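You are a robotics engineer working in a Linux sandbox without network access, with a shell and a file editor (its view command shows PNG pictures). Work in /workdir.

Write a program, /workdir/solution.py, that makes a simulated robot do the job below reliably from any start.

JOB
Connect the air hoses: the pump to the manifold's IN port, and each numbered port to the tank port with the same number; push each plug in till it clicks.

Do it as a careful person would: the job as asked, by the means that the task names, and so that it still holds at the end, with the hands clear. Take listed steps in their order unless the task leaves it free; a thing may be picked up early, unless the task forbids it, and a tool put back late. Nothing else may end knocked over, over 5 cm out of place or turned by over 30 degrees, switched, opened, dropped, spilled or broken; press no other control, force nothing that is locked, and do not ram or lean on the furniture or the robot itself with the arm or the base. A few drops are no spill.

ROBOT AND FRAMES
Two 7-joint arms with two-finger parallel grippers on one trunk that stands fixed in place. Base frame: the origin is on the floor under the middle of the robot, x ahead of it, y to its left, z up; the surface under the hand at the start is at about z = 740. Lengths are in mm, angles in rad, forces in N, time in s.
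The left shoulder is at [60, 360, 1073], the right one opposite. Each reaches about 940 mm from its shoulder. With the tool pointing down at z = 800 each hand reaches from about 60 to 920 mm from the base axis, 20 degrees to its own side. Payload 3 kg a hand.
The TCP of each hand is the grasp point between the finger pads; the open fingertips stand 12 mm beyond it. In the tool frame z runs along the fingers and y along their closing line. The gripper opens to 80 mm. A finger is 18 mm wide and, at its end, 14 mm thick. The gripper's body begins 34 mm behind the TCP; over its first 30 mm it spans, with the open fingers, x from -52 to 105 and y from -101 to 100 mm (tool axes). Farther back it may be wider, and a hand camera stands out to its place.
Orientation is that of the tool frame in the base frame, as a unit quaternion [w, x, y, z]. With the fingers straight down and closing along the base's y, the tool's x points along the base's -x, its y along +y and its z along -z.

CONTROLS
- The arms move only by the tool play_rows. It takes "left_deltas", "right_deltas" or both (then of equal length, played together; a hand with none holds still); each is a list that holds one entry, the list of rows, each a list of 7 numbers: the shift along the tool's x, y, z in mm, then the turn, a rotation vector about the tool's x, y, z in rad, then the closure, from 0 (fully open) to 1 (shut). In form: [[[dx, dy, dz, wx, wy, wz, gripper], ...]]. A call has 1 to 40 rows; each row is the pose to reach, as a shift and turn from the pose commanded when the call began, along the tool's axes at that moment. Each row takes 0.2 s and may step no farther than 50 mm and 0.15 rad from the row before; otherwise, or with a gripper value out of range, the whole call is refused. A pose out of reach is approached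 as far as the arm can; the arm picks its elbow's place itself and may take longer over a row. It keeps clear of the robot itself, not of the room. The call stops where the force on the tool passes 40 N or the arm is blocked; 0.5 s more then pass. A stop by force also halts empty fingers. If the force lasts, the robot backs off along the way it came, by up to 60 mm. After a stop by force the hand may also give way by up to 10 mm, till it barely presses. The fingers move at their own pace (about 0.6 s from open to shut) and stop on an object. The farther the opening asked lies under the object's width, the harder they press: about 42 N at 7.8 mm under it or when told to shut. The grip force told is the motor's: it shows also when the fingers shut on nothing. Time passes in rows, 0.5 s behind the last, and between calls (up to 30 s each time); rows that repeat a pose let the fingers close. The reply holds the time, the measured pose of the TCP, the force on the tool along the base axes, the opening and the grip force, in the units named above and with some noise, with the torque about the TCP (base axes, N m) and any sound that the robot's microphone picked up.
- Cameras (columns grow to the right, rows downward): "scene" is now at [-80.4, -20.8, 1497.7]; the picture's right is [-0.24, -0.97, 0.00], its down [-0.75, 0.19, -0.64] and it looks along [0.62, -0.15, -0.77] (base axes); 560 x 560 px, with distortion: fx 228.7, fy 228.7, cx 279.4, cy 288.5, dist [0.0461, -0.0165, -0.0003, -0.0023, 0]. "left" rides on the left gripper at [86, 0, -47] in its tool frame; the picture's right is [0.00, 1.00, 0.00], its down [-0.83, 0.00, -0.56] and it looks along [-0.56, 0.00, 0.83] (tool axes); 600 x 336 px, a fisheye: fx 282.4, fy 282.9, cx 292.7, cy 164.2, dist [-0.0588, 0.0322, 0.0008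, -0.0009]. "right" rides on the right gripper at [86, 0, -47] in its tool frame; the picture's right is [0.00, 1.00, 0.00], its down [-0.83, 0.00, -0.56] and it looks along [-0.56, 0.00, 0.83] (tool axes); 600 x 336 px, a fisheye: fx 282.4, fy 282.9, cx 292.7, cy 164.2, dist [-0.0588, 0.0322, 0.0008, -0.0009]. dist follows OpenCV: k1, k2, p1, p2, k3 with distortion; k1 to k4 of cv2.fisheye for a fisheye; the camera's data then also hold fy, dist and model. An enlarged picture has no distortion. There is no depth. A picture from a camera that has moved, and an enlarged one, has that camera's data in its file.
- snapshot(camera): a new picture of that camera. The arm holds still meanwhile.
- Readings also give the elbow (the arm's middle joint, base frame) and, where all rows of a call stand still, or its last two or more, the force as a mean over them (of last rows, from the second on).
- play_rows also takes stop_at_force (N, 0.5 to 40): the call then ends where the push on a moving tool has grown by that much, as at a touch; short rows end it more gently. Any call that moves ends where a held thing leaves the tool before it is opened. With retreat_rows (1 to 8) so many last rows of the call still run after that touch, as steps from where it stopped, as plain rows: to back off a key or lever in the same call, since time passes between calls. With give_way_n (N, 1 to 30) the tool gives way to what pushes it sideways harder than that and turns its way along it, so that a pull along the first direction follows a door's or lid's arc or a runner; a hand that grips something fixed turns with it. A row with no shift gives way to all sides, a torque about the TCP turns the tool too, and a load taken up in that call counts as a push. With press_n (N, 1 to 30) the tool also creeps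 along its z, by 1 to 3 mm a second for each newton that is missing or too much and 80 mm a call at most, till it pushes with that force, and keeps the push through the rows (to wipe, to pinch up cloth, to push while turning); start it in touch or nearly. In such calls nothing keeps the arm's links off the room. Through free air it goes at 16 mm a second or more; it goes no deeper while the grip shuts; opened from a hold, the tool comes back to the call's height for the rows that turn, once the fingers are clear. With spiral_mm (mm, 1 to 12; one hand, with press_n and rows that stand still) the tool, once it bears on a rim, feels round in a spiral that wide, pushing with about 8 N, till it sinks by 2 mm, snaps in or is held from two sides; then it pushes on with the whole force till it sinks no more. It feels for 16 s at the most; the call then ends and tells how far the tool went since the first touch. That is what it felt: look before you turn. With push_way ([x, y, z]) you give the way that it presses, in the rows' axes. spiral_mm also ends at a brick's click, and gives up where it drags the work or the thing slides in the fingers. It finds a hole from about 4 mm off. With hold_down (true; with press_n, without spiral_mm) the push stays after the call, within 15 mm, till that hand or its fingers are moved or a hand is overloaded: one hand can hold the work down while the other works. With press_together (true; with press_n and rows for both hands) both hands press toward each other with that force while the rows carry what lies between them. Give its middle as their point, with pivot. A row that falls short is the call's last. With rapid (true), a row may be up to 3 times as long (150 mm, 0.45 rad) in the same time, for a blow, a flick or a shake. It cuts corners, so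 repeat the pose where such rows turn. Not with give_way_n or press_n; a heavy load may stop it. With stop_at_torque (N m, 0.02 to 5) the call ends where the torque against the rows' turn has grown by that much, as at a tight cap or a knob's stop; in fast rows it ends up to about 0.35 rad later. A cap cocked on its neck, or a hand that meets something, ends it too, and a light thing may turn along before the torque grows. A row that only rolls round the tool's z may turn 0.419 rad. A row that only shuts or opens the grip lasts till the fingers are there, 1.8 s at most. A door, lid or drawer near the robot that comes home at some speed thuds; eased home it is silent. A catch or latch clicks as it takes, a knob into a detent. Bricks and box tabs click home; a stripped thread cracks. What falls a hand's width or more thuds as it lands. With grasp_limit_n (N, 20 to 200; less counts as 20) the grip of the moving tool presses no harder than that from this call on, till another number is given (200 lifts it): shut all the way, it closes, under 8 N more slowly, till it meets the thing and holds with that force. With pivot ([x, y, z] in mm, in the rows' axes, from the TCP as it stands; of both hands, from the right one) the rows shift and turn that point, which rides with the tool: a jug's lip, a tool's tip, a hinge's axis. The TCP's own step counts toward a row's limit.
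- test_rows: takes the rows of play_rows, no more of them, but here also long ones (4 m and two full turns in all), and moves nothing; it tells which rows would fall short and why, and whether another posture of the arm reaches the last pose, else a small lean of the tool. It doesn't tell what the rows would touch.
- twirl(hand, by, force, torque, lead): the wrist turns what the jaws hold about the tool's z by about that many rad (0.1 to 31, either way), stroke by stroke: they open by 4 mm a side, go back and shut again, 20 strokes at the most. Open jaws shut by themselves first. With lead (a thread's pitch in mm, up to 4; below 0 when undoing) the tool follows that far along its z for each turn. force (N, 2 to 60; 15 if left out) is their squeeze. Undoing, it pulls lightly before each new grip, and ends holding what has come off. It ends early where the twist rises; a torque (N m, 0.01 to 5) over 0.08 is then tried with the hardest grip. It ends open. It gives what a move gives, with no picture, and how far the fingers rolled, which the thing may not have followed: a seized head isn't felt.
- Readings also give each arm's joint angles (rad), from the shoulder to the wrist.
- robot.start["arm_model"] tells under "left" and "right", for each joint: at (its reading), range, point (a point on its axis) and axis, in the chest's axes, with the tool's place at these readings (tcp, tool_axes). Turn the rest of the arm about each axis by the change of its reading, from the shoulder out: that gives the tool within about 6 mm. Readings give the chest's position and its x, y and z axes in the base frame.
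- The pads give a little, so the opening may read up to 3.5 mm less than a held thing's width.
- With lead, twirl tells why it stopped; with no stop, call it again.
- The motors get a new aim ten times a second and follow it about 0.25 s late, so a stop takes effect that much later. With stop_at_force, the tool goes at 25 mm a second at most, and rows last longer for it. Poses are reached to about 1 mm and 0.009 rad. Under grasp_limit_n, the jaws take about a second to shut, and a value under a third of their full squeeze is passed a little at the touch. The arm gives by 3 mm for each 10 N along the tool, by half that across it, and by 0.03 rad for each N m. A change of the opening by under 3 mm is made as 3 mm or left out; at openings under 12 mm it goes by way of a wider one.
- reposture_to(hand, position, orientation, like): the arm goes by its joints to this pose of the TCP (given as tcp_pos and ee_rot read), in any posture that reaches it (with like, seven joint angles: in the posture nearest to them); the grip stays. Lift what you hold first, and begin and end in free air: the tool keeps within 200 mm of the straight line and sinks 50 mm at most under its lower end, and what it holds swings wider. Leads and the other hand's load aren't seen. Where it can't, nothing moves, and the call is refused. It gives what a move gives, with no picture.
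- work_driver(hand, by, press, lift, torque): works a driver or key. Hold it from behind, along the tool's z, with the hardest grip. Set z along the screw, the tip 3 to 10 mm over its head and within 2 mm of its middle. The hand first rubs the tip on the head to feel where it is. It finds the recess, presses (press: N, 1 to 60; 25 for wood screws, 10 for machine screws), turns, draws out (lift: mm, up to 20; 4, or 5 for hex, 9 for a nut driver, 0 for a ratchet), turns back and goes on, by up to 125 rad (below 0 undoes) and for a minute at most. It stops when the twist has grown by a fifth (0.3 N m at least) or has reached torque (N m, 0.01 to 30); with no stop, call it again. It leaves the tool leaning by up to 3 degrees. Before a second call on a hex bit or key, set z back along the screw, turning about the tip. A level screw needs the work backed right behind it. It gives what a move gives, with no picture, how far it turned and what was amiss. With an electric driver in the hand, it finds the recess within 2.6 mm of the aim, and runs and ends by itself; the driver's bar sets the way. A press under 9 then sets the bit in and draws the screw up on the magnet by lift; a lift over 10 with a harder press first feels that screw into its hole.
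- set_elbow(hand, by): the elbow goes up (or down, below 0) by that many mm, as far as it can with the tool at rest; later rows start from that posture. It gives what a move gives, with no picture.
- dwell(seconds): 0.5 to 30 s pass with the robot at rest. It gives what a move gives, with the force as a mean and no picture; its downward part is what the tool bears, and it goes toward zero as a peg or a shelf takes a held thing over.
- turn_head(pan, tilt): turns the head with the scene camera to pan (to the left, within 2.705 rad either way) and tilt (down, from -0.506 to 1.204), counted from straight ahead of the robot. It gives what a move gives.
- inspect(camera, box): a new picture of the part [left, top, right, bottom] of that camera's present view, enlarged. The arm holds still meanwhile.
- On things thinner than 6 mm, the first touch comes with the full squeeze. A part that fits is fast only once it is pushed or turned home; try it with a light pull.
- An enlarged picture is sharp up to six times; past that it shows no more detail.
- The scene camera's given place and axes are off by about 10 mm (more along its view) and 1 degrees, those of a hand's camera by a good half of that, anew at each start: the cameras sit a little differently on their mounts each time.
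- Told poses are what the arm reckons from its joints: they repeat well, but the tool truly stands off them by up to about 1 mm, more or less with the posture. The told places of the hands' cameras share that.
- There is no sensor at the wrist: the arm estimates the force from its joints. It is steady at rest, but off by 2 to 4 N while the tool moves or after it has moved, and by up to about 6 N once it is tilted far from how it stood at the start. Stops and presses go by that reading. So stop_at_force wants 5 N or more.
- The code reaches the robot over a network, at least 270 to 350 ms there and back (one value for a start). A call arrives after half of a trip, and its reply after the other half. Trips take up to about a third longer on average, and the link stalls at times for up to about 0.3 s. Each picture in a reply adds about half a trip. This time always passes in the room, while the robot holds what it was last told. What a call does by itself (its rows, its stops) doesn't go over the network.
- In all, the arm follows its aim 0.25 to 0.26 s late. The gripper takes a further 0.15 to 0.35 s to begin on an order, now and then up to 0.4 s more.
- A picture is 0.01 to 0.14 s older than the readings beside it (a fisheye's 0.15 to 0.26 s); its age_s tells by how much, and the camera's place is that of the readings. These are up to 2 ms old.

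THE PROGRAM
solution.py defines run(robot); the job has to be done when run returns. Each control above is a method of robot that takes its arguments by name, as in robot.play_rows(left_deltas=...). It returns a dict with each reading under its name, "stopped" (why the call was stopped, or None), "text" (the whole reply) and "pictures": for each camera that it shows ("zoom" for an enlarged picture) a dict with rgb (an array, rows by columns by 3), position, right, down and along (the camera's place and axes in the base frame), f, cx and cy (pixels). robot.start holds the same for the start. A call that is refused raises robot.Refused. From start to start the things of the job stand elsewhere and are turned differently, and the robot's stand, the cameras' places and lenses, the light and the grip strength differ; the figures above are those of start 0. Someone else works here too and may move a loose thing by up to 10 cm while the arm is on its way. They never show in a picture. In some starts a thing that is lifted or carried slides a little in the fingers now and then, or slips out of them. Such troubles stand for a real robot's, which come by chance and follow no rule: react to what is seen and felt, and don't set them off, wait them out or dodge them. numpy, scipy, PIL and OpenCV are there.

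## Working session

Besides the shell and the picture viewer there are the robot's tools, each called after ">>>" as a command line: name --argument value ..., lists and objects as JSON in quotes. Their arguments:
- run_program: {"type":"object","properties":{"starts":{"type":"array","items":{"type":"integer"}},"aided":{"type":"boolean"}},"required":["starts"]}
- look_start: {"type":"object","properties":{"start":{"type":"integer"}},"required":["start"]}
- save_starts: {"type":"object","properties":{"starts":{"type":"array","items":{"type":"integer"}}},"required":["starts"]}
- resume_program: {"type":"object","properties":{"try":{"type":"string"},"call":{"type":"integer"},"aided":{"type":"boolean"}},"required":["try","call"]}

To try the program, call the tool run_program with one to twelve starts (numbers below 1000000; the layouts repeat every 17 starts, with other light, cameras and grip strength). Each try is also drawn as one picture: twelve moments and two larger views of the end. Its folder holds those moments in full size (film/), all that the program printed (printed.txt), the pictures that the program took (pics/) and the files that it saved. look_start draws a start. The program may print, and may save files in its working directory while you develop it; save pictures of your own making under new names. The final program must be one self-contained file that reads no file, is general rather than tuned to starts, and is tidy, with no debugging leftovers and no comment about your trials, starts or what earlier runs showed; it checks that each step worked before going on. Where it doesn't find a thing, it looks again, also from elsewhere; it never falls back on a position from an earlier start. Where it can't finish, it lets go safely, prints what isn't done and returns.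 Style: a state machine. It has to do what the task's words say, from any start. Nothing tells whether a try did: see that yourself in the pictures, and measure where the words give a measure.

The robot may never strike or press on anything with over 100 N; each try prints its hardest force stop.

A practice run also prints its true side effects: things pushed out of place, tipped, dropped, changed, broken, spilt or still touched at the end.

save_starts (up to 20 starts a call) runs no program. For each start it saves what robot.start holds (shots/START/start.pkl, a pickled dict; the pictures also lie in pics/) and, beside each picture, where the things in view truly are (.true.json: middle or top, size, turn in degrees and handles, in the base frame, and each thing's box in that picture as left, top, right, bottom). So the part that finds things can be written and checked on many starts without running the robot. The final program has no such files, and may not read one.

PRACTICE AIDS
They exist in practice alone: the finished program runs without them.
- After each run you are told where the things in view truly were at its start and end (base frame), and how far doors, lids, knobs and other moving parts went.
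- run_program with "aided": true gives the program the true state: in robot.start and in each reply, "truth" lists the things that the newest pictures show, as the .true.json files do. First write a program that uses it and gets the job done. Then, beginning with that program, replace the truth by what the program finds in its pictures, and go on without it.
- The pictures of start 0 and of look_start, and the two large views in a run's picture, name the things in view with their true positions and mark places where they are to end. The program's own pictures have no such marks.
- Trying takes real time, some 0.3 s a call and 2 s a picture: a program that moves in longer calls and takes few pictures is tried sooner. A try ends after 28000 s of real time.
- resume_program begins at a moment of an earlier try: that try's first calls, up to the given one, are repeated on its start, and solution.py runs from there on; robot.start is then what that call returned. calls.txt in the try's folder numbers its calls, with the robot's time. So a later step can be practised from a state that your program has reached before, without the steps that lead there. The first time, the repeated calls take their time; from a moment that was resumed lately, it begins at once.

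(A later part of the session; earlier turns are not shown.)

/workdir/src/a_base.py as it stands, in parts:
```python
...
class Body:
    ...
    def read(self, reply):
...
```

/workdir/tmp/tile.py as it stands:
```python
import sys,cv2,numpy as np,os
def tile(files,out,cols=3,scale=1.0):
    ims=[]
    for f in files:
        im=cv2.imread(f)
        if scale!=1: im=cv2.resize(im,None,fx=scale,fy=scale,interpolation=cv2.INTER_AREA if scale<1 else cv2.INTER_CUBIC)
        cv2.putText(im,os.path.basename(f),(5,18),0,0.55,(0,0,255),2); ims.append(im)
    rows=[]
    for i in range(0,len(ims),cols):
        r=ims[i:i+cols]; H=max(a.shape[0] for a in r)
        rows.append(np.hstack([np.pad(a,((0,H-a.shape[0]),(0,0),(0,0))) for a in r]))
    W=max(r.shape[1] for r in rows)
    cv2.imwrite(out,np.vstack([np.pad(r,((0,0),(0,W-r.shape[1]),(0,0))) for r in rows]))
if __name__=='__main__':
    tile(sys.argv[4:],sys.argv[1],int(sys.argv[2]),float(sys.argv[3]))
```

```bash
cd /workdir; for s in 3 10; do ls runs/034_start$s/pics/*zoom.png | tail -3; done > tmp/l.txt; python3 - <<'E'
import sys; sys.path.insert(0,'tmp')
from tile import tile
f=open('tmp/l.txt').read().split()
tile(f[:3][::-1]+f[3:][::-1],'tmp/a.png',3,0.8)
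E
```

```text
(no output)
```

View /workdir/tmp/a.png

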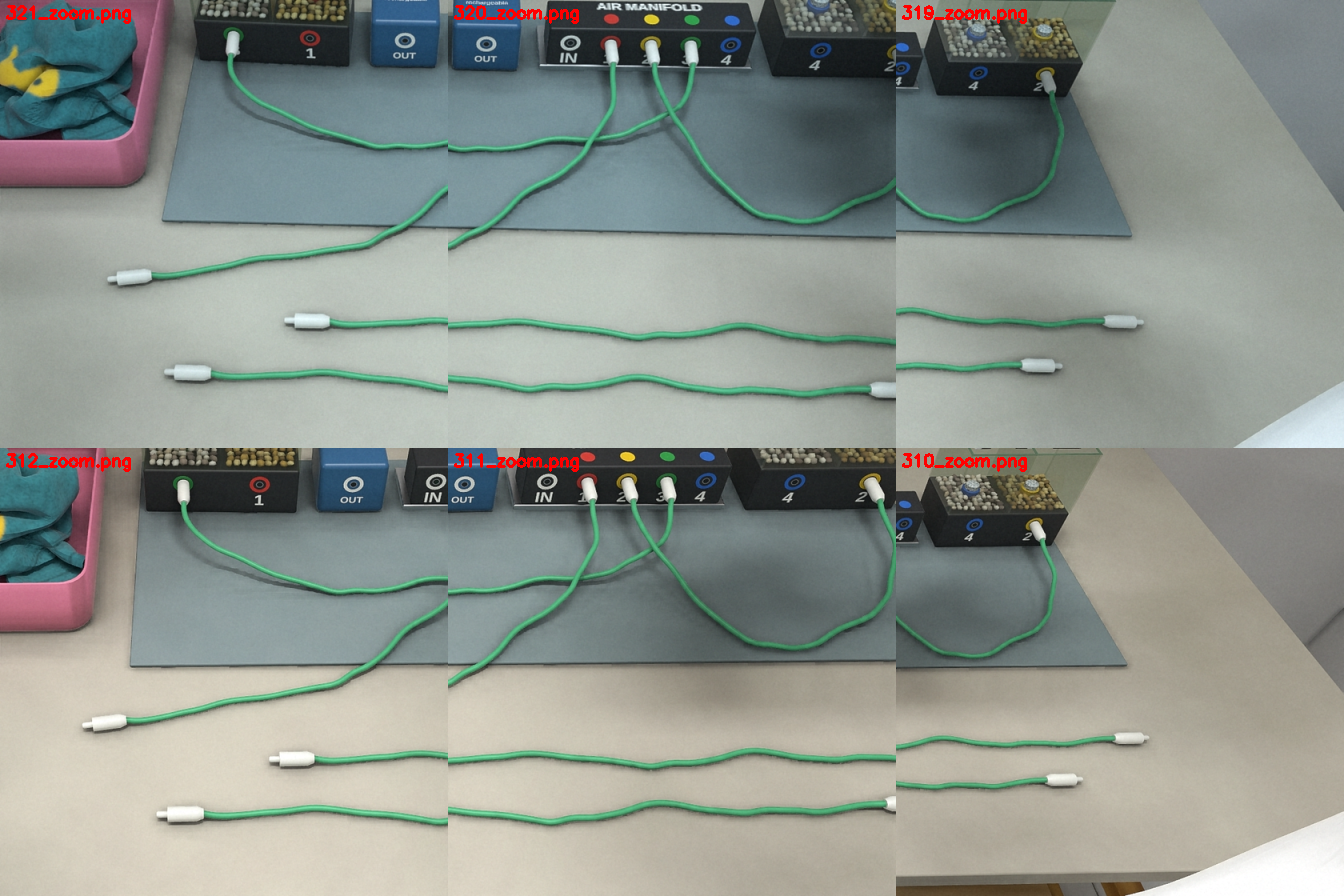

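```bash
cd /workdir && wc -l src/*.py && cat src/a_base.py
```

```text
  237 src/a_base.py
   89 src/b_rings.py
  167 src/c_plugs.py
  195 src/d_room.py
  458 src/e_job.py
   57 src/z_debug.py
 1203 total
"""Connects an air pump, a manifold and two twin tanks with push-fit hoses."""
import cv2
import numpy as np
from scipy.ndimage import median_filter
from scipy.optimize import least_squares, linear_sum_assignment
from scipy.spatial.transform import Rotation

HANDS = ('left', 'right')
UP = np.array([0., 0., 1.])
TABLE = 740.
FINGERS_DOWN = np.diag([-1., 1., -1.])


class Trouble(Exception):
    """A step did not work; the state machine looks again and tries anew."""


# ---------------------------------------------------------------- geometry

def heading(yaw):
    return np.array([np.cos(yaw), np.sin(yaw), 0.])


def across(yaw):
    return np.array([-np.sin(yaw), np.cos(yaw), 0.])


def wrap(angle):
    return (angle + np.pi) % (2 * np.pi) - np.pi


def norm(v):
    return np.linalg.norm(v, axis=-1)


def pose(point, yaw=0., tilt=0., roll=0., gap=80.):
    """A hand's state: x, y, z, yaw, tilt (fingers forward), roll (left side up), gap."""
    return np.array([*point, yaw, tilt, roll, gap], float)


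def changed(state, by=(0, 0, 0), **values):
    state = state.copy()
    state[:3] += by
    for name, value in values.items():
        state[('x', 'y', 'z', 'yaw', 'tilt', 'roll', 'gap').index(name)] = value
    return state


def axes(state):
    return Rotation.from_euler('ZXY', [state[3], state[5], -state[4]]).as_matrix() @ FINGERS_DOWN


def state_of(point, tool, gap=80.):
    yaw, roll, back = Rotation.from_matrix(tool @ FINGERS_DOWN).as_euler('ZXY')
    return pose(point, yaw, -back, roll, gap)


def fill_in(last, goals, step, turn):
    """States of one or two hands through the goals, none farther than `step` and `turn` from the last."""
    states = []
    for goal in goals:
        move = goal - last
        count = int(max(norm(move[:, :3]).max() / step, norm(move[:, 3:6]).max() / turn)) + 1
        for i in range(1, count + 1):
            states.append(last + move * i / count)
            states[-1][:, 6] = goal[:, 6]
        last = goal
    return np.array(states)


# ---------------------------------------------------------------- pictures

class View:
    """A picture and its camera; `mend` (shift, turn) corrects the camera's mounting."""

    def __init__(self, data, mend=np.zeros(6)):
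        self.data = data
        self.told_axes = np.array([data['right'], data['down'], data['along']], float).T
        self.told_place = np.array(data['position'], float)
        self.place = self.told_place + self.told_axes @ mend[:3]
        self.axes = self.told_axes @ Rotation.from_rotvec(mend[3:]).as_matrix()
        self.focal = np.array([data['f'], data.get('fy', data['f'])])
        self.middle = np.array([data['cx'], data['cy']])
        self.rgb = data['rgb']

    def project(self, points):
        local = (np.asarray(points, float) - self.place) @ self.axes
        flat = local[..., :2] / np.maximum(local[..., 2:], 1e-3)
        r = norm(flat)[..., None] + 1e-9
        k = self.data.get('dist')
        if self.data.get('model') == 'fisheye':
            t = np.arctan(r)
            flat = flat * t * (1 + k[0] * t**2 + k[1] * t**4 + k[2] * t**6 + k[3] * t**8) / r
        elif k is not None:
            flat = flat * (1 + k[0] * r**2 + k[1] * r**4)
        return flat * self.focal + self.middle

    def ray(self, pixels):
        """Lines of sight of an enlarged (undistorted) picture."""
        flat = (np.asarray(pixels, float) - self.middle) / self.focal
        rays = np.concatenate([flat, np.ones_like(flat[..., :1])], -1) @ self.axes.T
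        return rays / norm(rays)[..., None]

    def hit(self, pixels, point, normal=UP):
        rays = self.ray(pixels)
        return self.place + rays * ((point - self.place) @ normal / (rays @ normal))[..., None]

    def shows(self, points, margin=0):
        pixels = self.project(points)
        return np.all((pixels >= margin) & (pixels <= np.array(self.rgb.shape[1::-1]) - 1 - margin), -1)

    def sample(self, points, image=None):
        """Colours at a two-dimensional array of points."""
        pixels = self.project(points).astype(np.float32)
        image = self.rgb.astype(np.float32) if image is None else image
        return cv2.remap(image, pixels[..., 0], pixels[..., 1], cv2.INTER_LINEAR, borderMode=cv2.BORDER_REPLICATE)


# ---------------------------------------------------------------- the robot

class Arm:
    """An arm's kinematics."""

    def __init__(self, start, hand):
        model, chest, turn = start['arm_model'][hand], start['chest position'], np.array(start['chest axes'])
        self.zero, self.limits = np.array(model['at']), np.array(model['range']).T
        self.points, self.axes = chest + model['point'] @ turn, model['axis'] @ turn
        self.frame = chest + (model['tcp'] + np.r_[np.zeros((1, 3)), model['tool_axes']]) @ turn

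    def state(self, joints):
        """The hand's state at these joint angles."""
        frame = self.frame
        for point, axis, angle in list(zip(self.points, self.axes, joints - self.zero))[::-1]:
            frame = point + Rotation.from_rotvec(axis * angle).apply(frame - point)
        return state_of(frame[0], (frame[1:] - frame[0]).T)

    def posture(self, state, like):
        """Joint angles near `like` that reach the state with the forearm unrolled, and by how much they miss it."""
        def misfit(joints):
            reached = self.state(joints)
            turn = Rotation.from_matrix(axes(state).T @ axes(reached)).as_rotvec()
            return np.r_[reached[:3] - state[:3], 200 * turn, 3 * joints[4], 0.3 * (joints - like)]

        low, high = self.limits[0] + 0.08, self.limits[1] - 0.08
        fit = least_squares(misfit, np.clip(like, low, high), bounds=(low, high), max_nfev=40)
        return fit.x, norm(fit.fun[:6])


class Body:
    """Moves the hands through lists of states and takes enlarged pictures."""

    def __init__(self, robot):
        self.robot = robot
        self.aim = {hand: pose((0, 0, 0)) for hand in HANDS}
        self.read(robot.start)
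        self.aim = {hand: self.now[hand].copy() for hand in HANDS}
        self.arms = {hand: Arm(robot.start, hand) for hand in HANDS}
        self.lens = dict(robot.start['pictures'])
        self.mend = {camera: np.zeros(6) for camera in self.lens}
        self.mount = {}
        for hand in HANDS:
            view, tool = View(self.lens[hand]), axes(self.now[hand])
            self.mount[hand] = tool.T @ (view.place - self.now[hand][:3]), tool.T @ view.axes

    def read(self, reply):
        self.now, self.force, self.joints = {}, {}, {}
        for hand in HANDS:
            tool = Rotation.from_quat(np.roll(reply[hand + '_ee_rot'], -1)).as_matrix()
            now = state_of(reply[hand + '_tcp_pos'], tool, reply[hand + '_finger_gap'])
            self.now[hand] = changed(now, yaw=self.aim[hand][3] + wrap(now[3] - self.aim[hand][3]))
            self.force[hand] = np.array(reply[hand + '_wrist_force'])
            self.joints[hand] = np.array(reply[hand + '_joint angles'])
        self.reply = reply

    def steps(self, paths, step, turn):
        return fill_in(np.array([self.aim[hand] for hand in paths]), np.stack(list(paths.values()), 1), step, turn)

    def rows(self, hand, states):
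        tool = axes(self.aim[hand])
        return [[*(tool.T @ (s[:3] - self.aim[hand][:3])).tolist(),
                 *Rotation.from_matrix(tool.T @ axes(s)).as_rotvec().tolist(),
                 float(np.clip(1 - s[6] / 80, 0, 1))] for s in states]

    def play(self, paths, step=48., turn=0.13, **options):
        """Runs {hand: [state, ...]}; returns why it stopped, or None."""
        states = self.steps(paths, step, turn)
        self.heard = ''
        while len(states):
            start = np.array([self.aim[hand] for hand in paths])
            within = norm(states[:40, :, 3:6] - start[:, 3:6]).max(1) < 2.4
            count = len(within) if within.all() else int(np.argmin(within))
            part, states = states[:count], states[count:]
            rows = {hand + '_deltas': [self.rows(hand, part[:, i])] for i, hand in enumerate(paths)}
            reply = self.robot.play_rows(**rows, **options)
            self.aim.update(zip(paths, part[-1].copy()))
            self.read(reply)
            self.heard += ' '.join(line for line in reply['text'].splitlines() if line.startswith('heard'))
            if reply['stopped']:
                for i, hand in enumerate(paths):
                    self.aim[hand] = self.aim_after_stop(hand, start[i], part[-1, i], reply['stopped'])
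                return reply['stopped']
        return None

    def aim_after_stop(self, hand, start, goal, why):
        now = self.now[hand]
        way = goal[:3] - start[:3]
        if "row's line" in why and norm(way) > 0 and np.allclose(start[3:6], goal[3:6]):
            return changed(start, way * ((now[:3] - start[:3]) @ way) / (way @ way), gap=goal[6])
        return changed(now, gap=goal[6])

    def reposture(self, hand, state, joints):
        orientation = np.roll(Rotation.from_matrix(axes(state)).as_quat(), 1)
        reply = self.robot.reposture_to(hand=hand, position=state[:3].tolist(), orientation=orientation.tolist(),
                                        like=list(joints))
        self.aim[hand] = changed(state, gap=self.aim[hand][6])
        self.read(reply)
        if reply['stopped']:
            self.aim[hand] = self.now[hand].copy()

    def camera(self, name):
        """The camera as it stands now, with its whole field of view."""
        data = self.lens[name]
        if name in HANDS:
            tool, (place, turn) = axes(self.now[name]), self.mount[name]
            right, down, along = (tool @ turn).T
            data = dict(data, position=self.now[name][:3] + tool @ place, right=right, down=down, along=along)
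        return View(data, self.mend[name])

    def look(self, name, points):
        """An enlarged picture that takes in the given points."""
        whole = self.camera(name)
        pixels = whole.project(np.reshape(points, (-1, 3)))
        size = np.array(whole.rgb.shape[1::-1])
        half = np.clip(np.ptp(pixels, axis=0).max() / 2, size.max() / 12, size.min() / 2)
        middle = np.clip((pixels.min(0) + pixels.max(0)) / 2, half, size - half)
        box = [int(round(v)) for v in (*(middle - half), *(middle + half))]
        return View(self.robot.inspect(camera=name, box=box)['pictures']['zoom'], self.mend[name])
```

```bash
cd /workdir && cat src/e_job.py | head -420
```

```text
# ---------------------------------------------------------------- the job

REST = {'left': pose((450, 400, 1050), gap=26), 'right': pose((600, -400, 1050), gap=26)}
REST_JOINTS = {'left': (0.1, -0.4, 0, 2.5, 0, 1, 0.1), 'right': (-0.07, 0, 0, 2.2, 0, 0.95, -0.07)}
# The hand holds a plug level with its fingers tilted forward, so that it stays clear of the devices.
GRIP_TILT, GRIP_SPOT, GRIP_GAP = 0.58, -10.5, 26.
FINGER_DROP = 15.3
SEATED = NOSE - SHOULDER
TWIST = 0.11
PUSH_JOINTS = (0, 0.7, 0, 2.1, 0, 0, 0)
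MOST_TROUBLES, MOST_STEPS = 25, 250


def cube(centre, half):
    return centre + half * np.concatenate([np.eye(3), -np.eye(3)])


class Job:
    """A state machine: each state is a method that returns the next one."""

    def __init__(self, robot):
        self.robot, self.body = robot, Body(robot)
        self.room, self.links = None, []
        self.loose, self.hoses, self.mate, self.top = [], [], None, None
        self.plug = self.port = self.grip = self.nose = None
        self.troubles = self.spreads = 0

    def run(self):
        state = self.find_devices
        for _ in range(MOST_STEPS):
            try:
                state = state()
            except (Trouble, self.robot.Refused) as trouble:
                print(f'{state.__name__}: {trouble}')
                self.troubles += 1
                state = self.recover
            if state is None:
                return
            if self.troubles > MOST_TROUBLES:
                break
        self.give_up()

    # ------------------------------------------------------------ moving and looking

    def move(self, paths, **options):
        why = self.body.play(paths, **options)
        if why:
            raise Trouble(why)

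    def travel(self, goals, **options):
        """Takes the hands to their goals by ways that are clear."""
        body = self.body
        self.move({hand: self.room.route(body.aim[hand], goal) for hand, goal in goals.items()}, **options)
        for hand, goal in goals.items():
            if norm(body.now[hand][:3] - goal[:3]) > 6 or norm(body.now[hand][3:6] - goal[3:6]) > 0.06:
                body.aim[hand] = changed(body.now[hand], gap=goal[6])
                raise Trouble(f'the {hand} hand fell short of its goal')

    def reaches(self, hand, goal):
        """Whether the hand has room at this goal and the arm gets there."""
        if self.room.clearance(goal) < 4:
            return False
        states = self.body.steps({hand: self.room.route(self.body.aim[hand], goal)}, 200, 0.6)[:, 0]
        return 'fall short' not in self.robot.test_rows(**{hand + '_deltas': [self.body.rows(hand, states)]})['text']

    def settle(self, goal):
        """Brings the right hand's measured place close to the goal, and to rest."""
        for _ in range(3):
            miss = goal[:3] - self.body.now['right'][:3]
            self.move({'right': [changed(self.body.aim['right'], 0.8 * miss)] * 2})
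            if norm(goal[:3] - self.body.now['right'][:3]) < 0.35:
                break

    def park(self):
        """Takes the hands and the elbows out of the scene camera's view."""
        goals = {hand: REST[hand] for hand in HANDS if norm(self.body.aim[hand][:6] - REST[hand][:6]) > 0.01}
        if goals and self.room:
            self.travel(goals)
        elif goals:
            self.move({hand: [goal] for hand, goal in goals.items()})
        for hand in HANDS:
            if abs(self.body.joints[hand] - REST_JOINTS[hand]).max() > 0.35:
                self.body.reposture(hand, REST[hand], REST_JOINTS[hand])

    def scene_views(self, low, high):
        """Three enlarged pictures that cover this part of the table."""
        xs = np.clip([low[0], high[0]], 280, None)
        edges = np.linspace(low[1], high[1], 4)
        return [self.body.look('scene', [(x, y, TABLE + 10) for x in xs for y in (a, b)])
                for a, b in zip(edges, edges[1:])]

    def viewpoint(self, target, yaw, tilt, roll, distance):
        """The right hand's state with its camera on the target; it keeps farther off where it has no room."""
        place, turn = self.body.mount['right']
        state = pose((0, 0, 0), yaw, tilt, roll, GRIP_GAP)
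        for distance in distance + np.arange(0, 200, 20):
            state[:3] = target - axes(state) @ (place + turn[:, 2] * distance)
            if self.room.clearance(state) > 18 and state[2] > TABLE + 50:
                break
        return state

    def look_from(self, target, yaw, tilt, roll, distance, size):
        state = self.viewpoint(target, yaw, tilt, roll, distance)
        self.travel({'right': state})
        self.move({'right': [state]})
        return self.body.look('right', cube(target, size))

    # ------------------------------------------------------------ finding the devices

    def find_devices(self):
        self.park()
        self.robot.turn_head(pan=0.12 * (0, 1, -1)[self.troubles % 3], tilt=0.85)
        self.body.lens['scene'] = self.robot.snapshot(camera='scene')['pictures']['scene']
        self.body.mend = {camera: np.zeros(6) for camera in self.body.mend}
        wider = 100 * min(self.troubles, 2)
        low, high = (480 - wider, -700 - wider), (1000 + wider, 280 + wider)
        devices, links = recognise(find_rings(self.scene_views(low, high), low, high, 0.))
        self.room = Room(devices)
        self.calibrate_hand_camera(devices[0])
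        self.calibrate_scene_camera(devices)
        self.room, self.links = Room(devices), links
        return self.survey

    def calibrate_hand_camera(self, manifold):
        """Looks at the manifold's rings from several sides; solves for the camera's mounting and their place."""
        def misfit(x):
            errors = [sight_error(view, x[:6], x[6:9] + port.offset * across(x[9]), sight * x[10], 0.3)
                      for view, port, sight in sightings]
            return np.r_[np.ravel(errors), x[:3] / 30, x[3:6] * 20, [x[8] - PORT_HEIGHT] * 20]

        sightings = []
        for turn, tilt, roll, distance in ((0, 0.58, 0, 190), (0, 0, 0, 240), (0.7, 0.3, 0, 250),
                                           (0, 0.45, 0.6, 220), (0, 0.45, -0.6, 220), (-0.7, 0.3, 0, 250)):
            view = self.look_from(manifold.centre - 15 * heading(manifold.yaw), manifold.yaw + turn, tilt, roll, distance, 120)
            rings = sorted(rings_on_face(view, manifold.centre, manifold.yaw, 130, 40), key=lambda ring: ring[1])
            if len(rings) == len(manifold.ports):
                pairs = list(zip(manifold.ports, rings))
            else:
                pairs = [(port, ring) for port in manifold.ports for ring in rings
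                         if sightings and norm(ring - port.point) < 18]
            if pairs:
                sightings += [(view, port, (ring - view.place) @ view.axes) for port, ring in pairs]
                fit = least_squares(misfit, np.r_[np.zeros(6), manifold.centre, manifold.yaw, 1], loss='soft_l1', f_scale=0.3)
                self.body.mend['right'], manifold.centre, manifold.yaw = fit.x[:6], np.r_[fit.x[6:8], PORT_HEIGHT], fit.x[9]
        if len(sightings) < 20 or np.std(fit.fun) > 1:
            raise Trouble('the views of the manifold disagree')
        return fit

    def calibrate_scene_camera(self, devices):
        """Mends the scene camera's mounting so that it sees the manifold where the hand found it."""
        def misfit(mend):
            errors = [sight_error(port.ring.view, mend, port.point, port.ring.sight, 0.02) for port in devices[0].ports]
            return np.r_[np.ravel(errors) / 0.3, mend[:3] / (10, 10, 25), mend[3:] / 0.017]

        fit = least_squares(misfit, np.zeros(6), x_scale=[1, 1, 1, 0.001, 0.001, 0.001])
        if norm(fit.fun) > 10:
            raise Trouble('the cameras disagree on the manifold\'s place')
        self.body.mend['scene'] = fit.x
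        for device in devices[1:]:
            for port in device.ports:
                view = View(port.ring.view.data, fit.x)
                port.ring = Ring(view, view.place + view.axes @ port.ring.sight, port.ring.yaw)
            device.settle([(port, port.ring.spot) for port in device.ports], device.ports[0].ring.yaw)

    # ------------------------------------------------------------ taking stock

    def survey(self):
        """Looks at the whole work and picks the next step."""
        room = self.room
        self.park()
        corners = room.point([[-110], [470]], [room.span[0] - 110, room.span[1] + 70], TABLE).reshape(-1, 3)
        low, high = corners.min(0), corners.max(0)
        views = self.scene_views(low, high)
        if not room.mat_edge:
            room.find_mat(views[1])
        rings = find_rings(views, (high[0] - 250, low[1]), high, room.yaw)
        for device in room.devices:
            for port, ring in device.find_again(rings):
                port.clicked = False
                rings.remove(ring)
        undone = [link for link in self.links if not all(port.clicked for port in link)]
        if not undone:
            return None
        begun = [link for link in undone if any(port.clicked for port in link)]
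        link = (begun or undone)[0]
        anchor = next((port for port in link if port.clicked), None)
        self.top = TopView(views, low, high, room.ground)
        self.sort_hoses(anchor, 2 * len(undone) - len(begun))
        self.port = next(port for port in link if not port.clicked)
        if anchor:
            self.plug = self.mate
        elif self.hoses:
            self.plug = self.hoses[0][0]
        else:
            self.plug = None
        if self.plug is None:
            raise Trouble('the next plug is not in sight')
        return self.spread if self.crowded() else self.pick

    def sort_hoses(self, anchor, expected):
        """Pairs the loose plugs into hoses, rearmost first, and finds the one whose other end is in `anchor`."""
        room, top, eye = self.room, self.top, self.top.views[0]
        seated = [port for device in room.devices for port in device.ports if port.clicked]
        tails = [eye.hit(eye.project(port.along(TAIL - SHOULDER)), UP * (TABLE + 8)) for port in seated]
        plugs = top.plugs(lambda spot: room.front(np.r_[spot, 0]) > 0 and all(norm(spot - t[:2]) > 15 for t in tails))
        self.loose = plugs = plugs[:expected]
        ends = [plug.tail for plug in plugs] + ([tails[seated.index(anchor)]] if anchor else [])
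        score = np.zeros((len(ends), len(ends)))
        for i, plug in enumerate(plugs):
            plug.course, j = top.trace(plug.tail, plug.yaw + np.pi, ends)
            if j not in (None, i):
                score[i, j] += 1 if abs(4 * len(plug.course) - HOSE_LENGTH) < 60 else 0.3
        for hose in self.hoses:
            near = [[i for i, plug in enumerate(plugs) if norm(plug.centre - old.centre) < 15] for old in hose]
            if all(near):
                score[near[0][0], near[1][0]] += 1.5
        score += score.T
        free, pairs = set(range(len(ends))), []
        for i, j in sorted(np.argwhere(score >= 1).tolist(), key=lambda pair: -score[tuple(pair)]):
            if i != j and {i, j} <= free:
                free -= {i, j}
                pairs.append((min(i, j), max(i, j)))
        if len(free) == 2 and len(plugs) == expected:
            pairs.append(sorted(free))
        self.mate = next((plugs[i] for i, j in pairs if j == len(plugs)), None)
        self.hoses = [sorted((plugs[i], plugs[j]), key=lambda plug: room.side(plug.centre))
                      for i, j in pairs if j < len(plugs)]
        self.hoses.sort(key=lambda hose: room.front(hose[0].centre + hose[1].centre - room.origin))

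    # ------------------------------------------------------------ making room

    def crowded(self):
        """The frontmost hose that has yet to be drawn out to its lane, with that lane."""
        if any(port.clicked for link in self.links for port in link) or self.spreads > 8:
            return None
        edge = self.room.mat_edge
        lanes = (122, 178, edge + 50, edge + 105, edge + 160)
        for hose, lane in list(zip(self.hoses, lanes))[::-1]:
            if min(self.room.front(plug.centre) for plug in hose) < lane - 22:
                return hose, lane
        return None

    def top_grip(self, hand, plug):
        """A grip on the plug from straight above, or None where there is no room for one."""
        yaws = self.room.yaw + wrap(plug.yaw + np.array([0, np.pi]) - self.room.yaw)
        for yaw in sorted(yaws, key=lambda yaw: -np.sin(yaw) * (plug.centre[1] - 90 if hand == 'left' else 1)):
            grip = pose(plug.centre - 1.5 * heading(plug.yaw) + 8.5 * UP, yaw, gap=GRIP_GAP)
            if self.reaches(hand, grip):
                return grip
        return None

    def spread(self):
        hose, lane = self.crowded()
        self.spreads += 1
        plugs = dict(zip(('right', 'left'), hose))
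        grips = {hand: self.top_grip(hand, plug) for hand, plug in plugs.items()}
        if any(grip is None for grip in grips.values()):
            self.rake({hand: plug.course[min(20, len(plug.course) - 1)] for hand, plug in plugs.items()}, lane)
            return self.survey
        goals = {}
        for hand, plug in plugs.items():
            turn = wrap(self.room.yaw + (np.pi / 2 if hand == 'left' else -np.pi / 2) - plug.yaw)
            goals[hand] = pose(self.room.point(lane, self.room.side(grips[hand]), 0), grips[hand][3] + turn, gap=0)
        self.carry(grips, goals)
        return self.survey

    def carry(self, grips, goals):
        """Takes plugs from above and lays them down at their goals."""
        self.travel({hand: changed(grip, 20 * UP) for hand, grip in grips.items()})
        self.move({hand: [grip] for hand, grip in grips.items()}, step=5, stop_at_force=15)
        self.move({hand: [changed(grip, gap=0)] for hand, grip in grips.items()})
        for hand in grips:
            self.check_hold(hand)
        paths = {}
        for hand, goal in goals.items():
            down = changed(goal, z=grips[hand][2] + self.room.ground(goal) - self.room.ground(grips[hand]) + 1.5)
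            paths[hand] = [changed(grips[hand], 30 * UP, gap=0), changed(down, 30 * UP), changed(down, 8 * UP), down,
                           changed(down, gap=GRIP_GAP), changed(down, 45 * UP, gap=GRIP_GAP)]
        self.move(paths, step=30)

    def rake(self, spots, lane):
        """Sets open fingers behind a hose that lies close to the devices, and draws it forward."""
        room, starts, paths = self.room, {}, {}
        for hand, spot in spots.items():
            spot = np.r_[spot[:2], 0]
            start = pose(room.point(room.front(spot) - 17, room.side(spot), TABLE + 21.5), room.yaw, 0.48, gap=80)
            while room.clearance(start) < 3 and room.front(start) < room.front(spot) - 6:
                start = changed(start, -room.forward)
            end = changed(start, room.forward * (room.front(start) - lane + 7))
            starts[hand], paths[hand] = start, [end, changed(end, 4 * room.forward), changed(end, 4 * room.forward + 40 * UP)]
        self.travel({hand: changed(start, 15 * UP) for hand, start in starts.items()})
        self.move({hand: [start] for hand, start in starts.items()}, step=4, stop_at_force=15)
        self.move(paths, step=12)

    def fingers_fit(self, top, grip, plug):
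        """Whether the fingers come down on bare ground on both sides of this grip."""
        along, side = np.meshgrid(np.arange(-9., 10), np.r_[-28:-7, 8:29])
        spots = grip[:3] + along[..., None] * heading(grip[3]) + side[..., None] * across(grip[3])
        others = [other.centre + s * heading(other.yaw) for other in self.loose
                  if norm(other.centre - plug.centre) > 11 for s in (-14, 0, 14)]
        return np.sum(top.at(spots) > 0.5) < 12 and all(norm((spots - other)[..., :2]).min() > BARREL for other in others)

    def free_plug(self):
        raise Trouble('free plug not written')

    def holds(self, hand):
        return 9.5 < self.body.now[hand][6] < 14

    def check_hold(self, hand='right'):
        if not self.holds(hand):
            raise Trouble(f'no plug is in the {hand} hand')

    # ------------------------------------------------------------ picking a plug up

    def plug_grip(self, plug):
        yaw = self.room.yaw + 1.1 + wrap(plug.yaw - self.room.yaw - 1.1)
        point = plug.centre + GRIP_SPOT * heading(yaw)
        return pose((*point[:2], self.room.ground(point) + FINGER_DROP + 1.5), yaw, GRIP_TILT, gap=GRIP_GAP)

    def look_closely(self, plug):
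        """The plug as the right hand's camera sees it, and the ground round it."""
        yaw = self.plug_grip(plug)[3]
        for tilt in (-0.3, 0, 0.25):
            if self.reaches('right', self.viewpoint(plug.centre, yaw, tilt, 0, 150)):
                break
        view = self.look_from(plug.centre, yaw, tilt, 0, 150, 60)
        top = TopView([view], plug.centre - 80, plug.centre + 80, self.room.ground)
        near = [seen for seen in top.plugs() if norm(seen.centre - plug.centre) < 15]
        if not near:
            raise Trouble('the plug is not where it was')
        return near[0], top

    def pick(self):
        room, body = self.room, self.body
        if not self.reaches('right', self.plug_grip(self.plug)):
            return self.free_plug
        plug, top = self.look_closely(self.plug)
        self.grip = grip = self.plug_grip(plug)
        if not self.fingers_fit(top, grip, plug):
            return self.free_plug
        self.travel({'right': changed(grip, 10 * UP)})
        self.settle(changed(grip, 10 * UP))
        if not body.play({'right': [changed(body.aim['right'], -17 * UP)]}, step=1.5, stop_at_force=5):
            raise Trouble('the fingers met no ground')
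        ground = body.now['right'][2] - FINGER_DROP
        if ground > room.ground(plug.centre) + 2.5:
            self.move({'right': [changed(grip, 40 * UP)]})
            return self.free_plug
        self.move({'right': [changed(body.aim['right'], z=body.now['right'][2] - 0.3, gap=0)] * 3})
        self.check_hold()
        now = body.now['right']
        nose = np.r_[plug.centre[:2], ground + BARREL] + NOSE * heading(plug.yaw)
        self.nose = (nose - now[:3]) @ axes(now) * (1, 0, 1)
        self.move({'right': [changed(now, 25 * UP - 15 * heading(now[3]), gap=0)]}, step=15)
        return self.sight_port

    def measure_hold(self):
        """Sees where the plug sits between the fingers."""
        now = self.body.now['right']
        way = heading(now[3])
        guess = now[:3] + axes(now) @ self.nose + (WAIST - NOSE) * way
        waist, fit = find_barrel(self.body.look('right', cube(guess, 10)), guess, way)
        shift = waist - guess
        shift += way * (np.clip(shift @ way, -3, 3) / 2 - shift @ way)
        self.nose = self.nose + shift @ axes(now)
        return shift, fit

    # ------------------------------------------------------------ pushing it in

    def nose_at(self, point, roll=0.):
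        """The hand's state with the plug's nose at this point, in line with the port."""
        state = pose(point, self.port.device.yaw, GRIP_TILT, roll, gap=0)
        return changed(state, -axes(state) @ self.nose)

    def sight_port(self):
        """Brings the plug before the port, in a posture that twists well, and looks past it at the port."""
        port, body = self.port, self.body
        other = next(p for link in self.links if port in link for p in link if p is not port)
        side = np.sign(self.room.side(other.point) - self.room.side(port.point))
        stand = self.nose_at(port.along(-15) + 50 * side * across(port.device.yaw) + 22 * UP)
        before = changed(stand, -75 * heading(stand[3]) + 15 * UP)
        self.travel({'right': changed(before, tilt=0.1)}, step=30)
        body.reposture('right', before, body.arms['right'].posture(before, PUSH_JOINTS)[0])
        self.move({'right': [stand] * 2}, step=30)
        self.check_hold()
        view = body.look('right', cube(port.point, 25))
        rings = rings_on_face(view, port.point, port.device.yaw, 20, 20)
        if not rings:
            raise Trouble('the port is not where it was')
        port.device.centre = port.device.centre + rings[0] - port.point
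        self.measure_hold()
        return self.push

    def push(self):
        """Pushes the plug home, twisting it to and fro so that the push stays too light to shift the device."""
        port, body = self.port, self.body
        self.move({'right': [self.nose_at(port.along(-12) + 22 * UP), self.nose_at(port.along(-8))]}, step=20)
        self.settle(self.nose_at(port.along(-3)))
        offset = body.aim['right'][:3] - self.nose_at(port.along(-3))[:3]
        depth, feed = (7, 1.3) if len(port.device.ports) > 1 else (5, 0.8)
        self.move({'right': [self.nose_at(port.along(depth) + offset)]}, step=1.5)
        shares = np.arange(1, 17) / 16
        while depth < SEATED + 15:
            self.move({'right': [self.nose_at(port.along(depth + feed * share) + offset, TWIST * np.sin(4 * np.pi * share))
                                 for share in shares]})
            depth += feed
            self.note_push(depth)
            if 'snap' in body.heard:
                port.clicked = True
                return self.release
        raise Trouble('the plug did not click')

    def release(self):
        now = changed(self.body.now['right'], gap=0)
        self.nose = None
        away = changed(now, 45 * UP - 15 * heading(now[3]), gap=GRIP_GAP)
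        self.move({'right': [now, changed(now, gap=GRIP_GAP), away]}, step=20)
        return self.survey
```

```bash
cd /workdir && sed -n 420,460p src/e_job.py; cat src/z_debug.py; cat src/d_room.py
```

```text
        return self.survey

    # ------------------------------------------------------------ when a step fails

    def put_back(self):
        """Draws the held plug away from the devices and lays it down where it was taken."""
        now, grip = changed(self.body.now['right'], gap=0), changed(self.grip, gap=0)
        self.move({'right': [now, changed(now, -heading(now[3]) * max(0, 70 - self.room.front(now)))]}, step=4)
        self.travel({'right': changed(grip, 12 * UP)}, step=30)
        self.body.play({'right': [changed(grip, UP)]}, step=3, stop_at_force=8)

    def let_go(self):
        body = self.body
        nose, self.nose = self.nose, None
        if nose is not None and self.holds('right'):
            self.put_back()
        for hand in HANDS:
            now = changed(body.now[hand], gap=GRIP_GAP)
            body.play({hand: [now, changed(now, z=max(now[2], TRAVEL_HEIGHT))]}, step=20)

    def recover(self):
        self.let_go()
        return self.survey if self.links else self.find_devices

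    def give_up(self):
        try:
            self.let_go()
            self.park()
        except (Trouble, self.robot.Refused) as trouble:
            print(f'the hands could not be parked: {trouble}')
        if not self.links:
            print('not done: the devices were not found, and no hose is connected')
        for a, b in self.links:
            if not (a.clicked and b.clicked):
                print(f'not done: the hose between the {a.device.name} and the {b.device.name}')


def run(robot):
    Job(robot).run()


# ======================================================== debugging only
import pickle
np.set_printoptions(precision=1, suppress=True, linewidth=250)
MOST_TROUBLES = 5
class Dbg(Job):
    def __init__(self, robot):
        self.f = open('log.txt', 'w'); self.truth = None; self.calls = 0
        for name in ('inspect','play_rows','reposture_to','test_rows','snapshot','turn_head'):
            setattr(robot, name, self.count(getattr(robot, name)))
        super().__init__(robot)
        for name in ('survey','spread','pick','sight_port','push','release','free_plug','recover','find_devices','draw_out','finish'):
            if hasattr(self, name): setattr(self, name, self.wrap(name, getattr(self, name)))
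    def count(self, fn):
        def g(**k):
            self.calls += 1
            if self.calls > 1200: raise SystemError('too many calls')
            r = fn(**k); self.truth = r.get('truth', self.truth)
            if r.get('stopped') and 'stop_at_force' not in k: self.say('   STOP', self.calls, r['stopped'][:150])
            h = [l for l in r['text'].splitlines() if l.startswith('heard') and 'snap' not in l]
            if h: self.say('   HEARD', self.calls, h)
            return r
        return g
    def say(self, *a):
        print(*[np.round(x, 2) if isinstance(x, (float, np.floating)) else x for x in a], file=self.f, flush=True)
    def calibrate_hand_camera(self, m):
        fit = super().calibrate_hand_camera(m); self.say('cal', len(fit.fun), np.std(fit.fun)); return fit
    def wrap(self, name, fn):
        def g():
            self.say('>>', name, self.calls, self.body.reply['t'], *([self.port.device.name, self.port.offset] if name == 'push' else []))
            if name == 'push': self.dev0 = self.dev()
            try: r = fn()
            except Exception as e:
                self.say('!!', repr(e), self.body.now['right'], self.body.force['right'], self.body.joints['right']); raise
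            if name == 'survey':
                f = lambda p: p and (int(self.room.front(p.centre)), int(self.room.side(p.centre)), int(np.degrees(p.yaw)))
                self.say('hoses', len(self.loose), [[f(p) for p in h] for h in self.hoses], 'mate', f(self.mate))
            try: pickle.dump({k: v for k, v in vars(self).items() if k in ('room','links','spreads')} | dict(mend=self.body.mend), open('state.pkl', 'wb')) if name == 'find_devices' else 0
            except Exception as e: self.say('no pickle', e)
            return r
        g.__name__ = name
        return g
    def true_plug(self):
        now = self.body.now['right']
        return [t for t in self.truth or [] if t['name'] == 'hose plug' and norm(np.array(t['centre']) - now[:3]) < 30]
    def measure_hold(self):
        shift, fit = super().measure_hold(); now = self.body.now['right']; t = self.true_plug()
        self.say('   hold', shift, fit, 'nose', axes(now) @ self.nose, now[6], *(['true-model', np.array(t[0]['centre']) - (now[:3] + axes(now) @ self.nose - 20 * heading(now[3])), t[0]['tilt']] if t else []), self.body.joints['right'])
        return shift, fit
    def dev(self):
        return [t['centre'][:2] + [t['yaw']] for t in self.truth or [] if 'hose' not in t['name'] and 'mat' not in t['name'] and norm(np.array(t['centre'][:2]) - self.port.device.centre[:2]) < 70]
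    def note_push(self, depth):
        b = self.body; now = b.now['right']
        self.say('     ', depth, now[:3] + axes(now) @ self.nose - self.port.point, b.force['right'], self.dev(), [t['tilt'] for t in self.true_plug()], b.joints['right'][4:6], b.heard)
def run(robot):
    Dbg(robot).run()


# ---------------------------------------------------------------- devices

PORT_PITCH, TANK_PITCH = 44., 84.
# Width, depth and height of the pump, a tank and the manifold, by their number of ports.
SIZES = {1: (75, 90, 68), 2: (170, 90, 155), 5: (250, 74, 62)}


class Ring:
    """The ring round an empty port, as the scene camera sees it."""

    def __init__(self, view, centre, yaw):
        self.view, self.yaw = view, yaw
        self.sight = (centre - view.place) @ view.axes
        self.spot = view.hit(view.project(centre), UP * PORT_HEIGHT)
        self.tint = tint(view, centre, yaw)
        side, up = np.meshgrid(np.arange(-11, 11.1, 0.5), np.arange(-36, -13, 0.5))
        self.label = view.sample(centre + side[..., None] * across(yaw) + up[..., None] * UP).min(2)

    def likeness(self, other):
        """How well the numbers under two rings agree, and their colours."""
        digits = cv2.matchTemplate(self.label, other.label[4:-4, 4:-4], cv2.TM_CCOEFF_NORMED).max()
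        return digits - 0.3 * norm(self.tint - other.tint)


def find_rings(views, low, high, yaw):
    x, y = np.meshgrid(np.arange(low[0], high[0], 1.5), np.arange(low[1], high[1], 1.5))
    grid = np.stack([x, y, np.full_like(x, PORT_HEIGHT)], -1)
    found = []
    for view in views:
        for i, j in peaks(ring_score(view, grid, yaw), 0.2, 15)[:12]:
            centre, turn, share = fit_ring(view, grid[i, j], yaw, free_yaw=True)
            if share > 0.7 and view.shows(centre, 14):
                found.append((norm(view.project(centre) - view.rgb.shape[0] / 2), Ring(view, centre, turn)))
    rings = []
    for _, ring in sorted(found, key=lambda item: item[0]):
        if all(norm(ring.spot - other.spot) > 15 for other in rings):
            rings.append(ring)
    return sorted(rings, key=lambda ring: ring.spot[1])


class Port:
    def __init__(self, device, offset, ring):
        self.device, self.offset, self.ring = device, offset, ring
        self.clicked = False

    @property
    def point(self):
        return self.device.centre + self.offset * across(self.device.yaw)

    def along(self, depth):
        """The point on the port's axis that lies `depth` inside the device's face."""
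        return self.point + depth * heading(self.device.yaw)


class Device:
    """A box with a row of ports on its face; heading(yaw) leads into the ports."""

    def __init__(self, name, rings, pitch=0.):
        self.name = name
        self.ports = [Port(self, (i - (len(rings) - 1) / 2) * pitch, ring) for i, ring in enumerate(rings)]
        self.settle([(port, port.ring.spot) for port in self.ports], rings[0].yaw)

    def settle(self, sightings, yaw):
        """Takes its place from pairs of a port and where that was seen."""
        (first, a), (last, b) = sightings[0], sightings[-1]
        if first is not last:
            yaw = np.arctan2(*((b - a) * np.sign(last.offset - first.offset))[1::-1]) - np.pi / 2
        self.yaw = wrap(yaw)
        self.centre = np.mean([spot - port.offset * across(yaw) for port, spot in sightings], 0)

    def find_again(self, rings):
        """Moves to where most of its rings are seen; returns the pairs of port and ring."""
        def matches(centre, yaw):
            return [(port, ring) for port in self.ports for ring in rings
                    if norm(ring.tint - port.ring.tint) < 0.12
                    and norm(centre + port.offset * across(yaw) - ring.spot) < 10]

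        places = [(ring.spot - port.offset * across(ring.yaw), ring.yaw)
                  for port in self.ports for ring in rings if not port.clicked]
        places = [(self.centre, self.yaw)] + [p for p in places if norm(p[0] - self.centre) < 125]
        seen = matches(*max(places, key=lambda p: len(matches(*p)) - norm(p[0] - self.centre) / 200))
        if seen and max(norm(port.point - ring.spot) for port, ring in seen) > 3:
            self.settle([(port, ring.spot) for port, ring in seen], seen[0][1].yaw)
        return seen


def recognise(rings):
    """The devices, manifold first, and the pairs of ports that are to be joined."""
    def unevenness(row):
        return abs(norm(np.diff([ring.spot for ring in row], axis=0)) - PORT_PITCH).max()

    def colourfulness(ring):
        return np.ptp(ring.tint)

    if len(rings) != 10:
        raise Trouble(f'{len(rings)} ports are in sight, not ten')
    row = min((rings[i:i + 5] for i in range(6)), key=unevenness)
    others = [ring for ring in rings if ring not in row]
    outlet = min(others, key=colourfulness)
    others.remove(outlet)
    if unevenness(row) > 6 or max(abs(norm(others[i].spot - others[i + 1].spot) - TANK_PITCH) for i in (0, 2)) > 9:
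        raise Trouble('the ports in sight do not make up a manifold and two tanks')
    manifold, pump = Device('manifold', row, PORT_PITCH), Device('pump', [outlet])
    tanks = [Device('right tank', others[:2], TANK_PITCH), Device('left tank', others[2:], TANK_PITCH)]
    inlet = min(manifold.ports, key=lambda port: colourfulness(port.ring))
    numbered, tank_ports = [p for p in manifold.ports if p is not inlet], tanks[0].ports + tanks[1].ports
    pairs = linear_sum_assignment([[-a.ring.likeness(b.ring) for b in tank_ports] for a in numbered])
    links = [(numbered[i], tank_ports[j]) for i, j in zip(*pairs)] + [(inlet, pump.ports[0])]
    links = [sorted(link, key=lambda port: port.point[1]) for link in links]
    return [manifold, pump, *tanks], sorted(links, key=lambda link: -norm(link[0].point - link[1].point))


# ---------------------------------------------------------------- room for the hands

def block(x, y, z, spacing=12):
    """Points that fill a box."""
    ranges = [np.linspace(low, high, int((high - low) / spacing) + 2) for low, high in (x, y, z)]
    return np.stack(np.meshgrid(*ranges), -1).reshape(-1, 3)


HAND_SHAPE = np.concatenate([
    block((-20, 20), (-101, 101), (-60, -34)), block((-31, 31), (-101, 101), (-110, -60), 20),
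    block((-52, -29), (-45, 45), (-83, -46)), block((-50, 50), (-50, 50), (-260, -115), 30),
    [(x, y, z) for x, z in ((71, -63), (92, -50), (105, -70), (86, -83)) for y in (-14, 0, 14)]])
FINGER_SHAPE = np.array([(x, y, z) for x in (-9, 9) for z, thick in ((12, 14), (0, 16), (-17, 21)) for y in (0, thick)])
TRAVEL_HEIGHT = TABLE + 85.


class Room:
    """The row of devices, the mat before them, and what the hands must keep clear of."""

    def __init__(self, devices):
        self.devices = devices
        self.origin, self.yaw = devices[0].centre.copy(), devices[0].yaw
        self.forward, self.leftward = heading(self.yaw), across(self.yaw)
        reach = [self.side(d.centre) + sign * SIZES[len(d.ports)][0] / 2 for d in devices for sign in (-1, 1)]
        self.span = min(reach), max(reach)
        self.mat_edge = 0.

    def front(self, points):
        """How far points lie in front of the devices' faces."""
        return (self.origin - points[..., :3]) @ self.forward

    def side(self, points):
        return (points[..., :3] - self.origin) @ self.leftward

    def point(self, front, side, height):
        front, side, height = (np.asarray(v, float)[..., None] for v in (front, side, height))
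        return self.origin - front * self.forward + side * self.leftward + (height - self.origin[2]) * UP

    def ground(self, points):
        return TABLE + MAT_THICKNESS * (self.front(points) < self.mat_edge)

    def find_mat(self, view):
        """Finds the mat's front edge as the sharpest lasting change of colour."""
        fronts, sides = np.arange(110., 380), np.arange(-120., 120, 3)
        colours = np.log(view.sample(self.point(fronts[:, None], sides, TABLE + MAT_THICKNESS / 2)) + 10)
        profile = median_filter(np.median(colours, 1), (21, 1), mode='nearest')
        steps = [norm(profile[i - 8:i].mean(0) - profile[i:i + 8].mean(0)) for i in range(8, len(fronts) - 8)]
        self.mat_edge = fronts[8 + np.argmax(steps)]

    def boxes(self):
        """Middle, yaw and half sizes of the devices, the plugs in them, and the clutter beside them."""
        for device in self.devices:
            width, depth, height = SIZES[len(device.ports)]
            middle = device.centre + heading(device.yaw) * depth / 2
            yield np.r_[middle[:2], TABLE], device.yaw, (depth / 2, width / 2, height + MAT_THICKNESS)
            for port in device.ports:
                if port.clicked:
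                    yield port.along(-18), device.yaw, (18, BARREL, BARREL)
        for side in (self.span[0] - 225, self.span[1] + 225):
            yield self.point(0, side, TABLE), self.yaw, (200, 200, 68)

    def clearance(self, states):
        """The least distance of the hand, in any of these states, from anything that stands."""
        clouds = []
        for state in np.reshape(states, (-1, 7)):
            finger = FINGER_SHAPE + (0, max(state[6], 12) / 2, 0)
            clouds.append(state[:3] + np.concatenate([HAND_SHAPE, finger, finger * (1, -1, 1)]) @ axes(state).T)
        cloud = np.concatenate(clouds)
        return min((abs((cloud - middle) @ np.array([heading(yaw), across(yaw), UP]).T) - half).max(1).min()
                   for middle, yaw, half in self.boxes())

    def route(self, start, goal):
        """Five states that lead up, round and down to the goal."""
        wanted = min(15, self.clearance(start), self.clearance(goal)) - 1
        for rise, back in ((0, 0), (0, 140), (40, 140), (110, 140), (200, 220)):
            raised = [changed(s, z=max(s[2], TRAVEL_HEIGHT + rise)) for s in (start, goal)]
            backed = [changed(s, -self.forward * max(0, back - self.front(s))) for s in raised]
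            path = [raised[0], backed[0], backed[1], raised[1], goal]
            if self.clearance(fill_in(start[None], np.array(path)[:, None], 15, 0.1)) >= wanted:
                return path
        raise Trouble('the hand has no free way')
```

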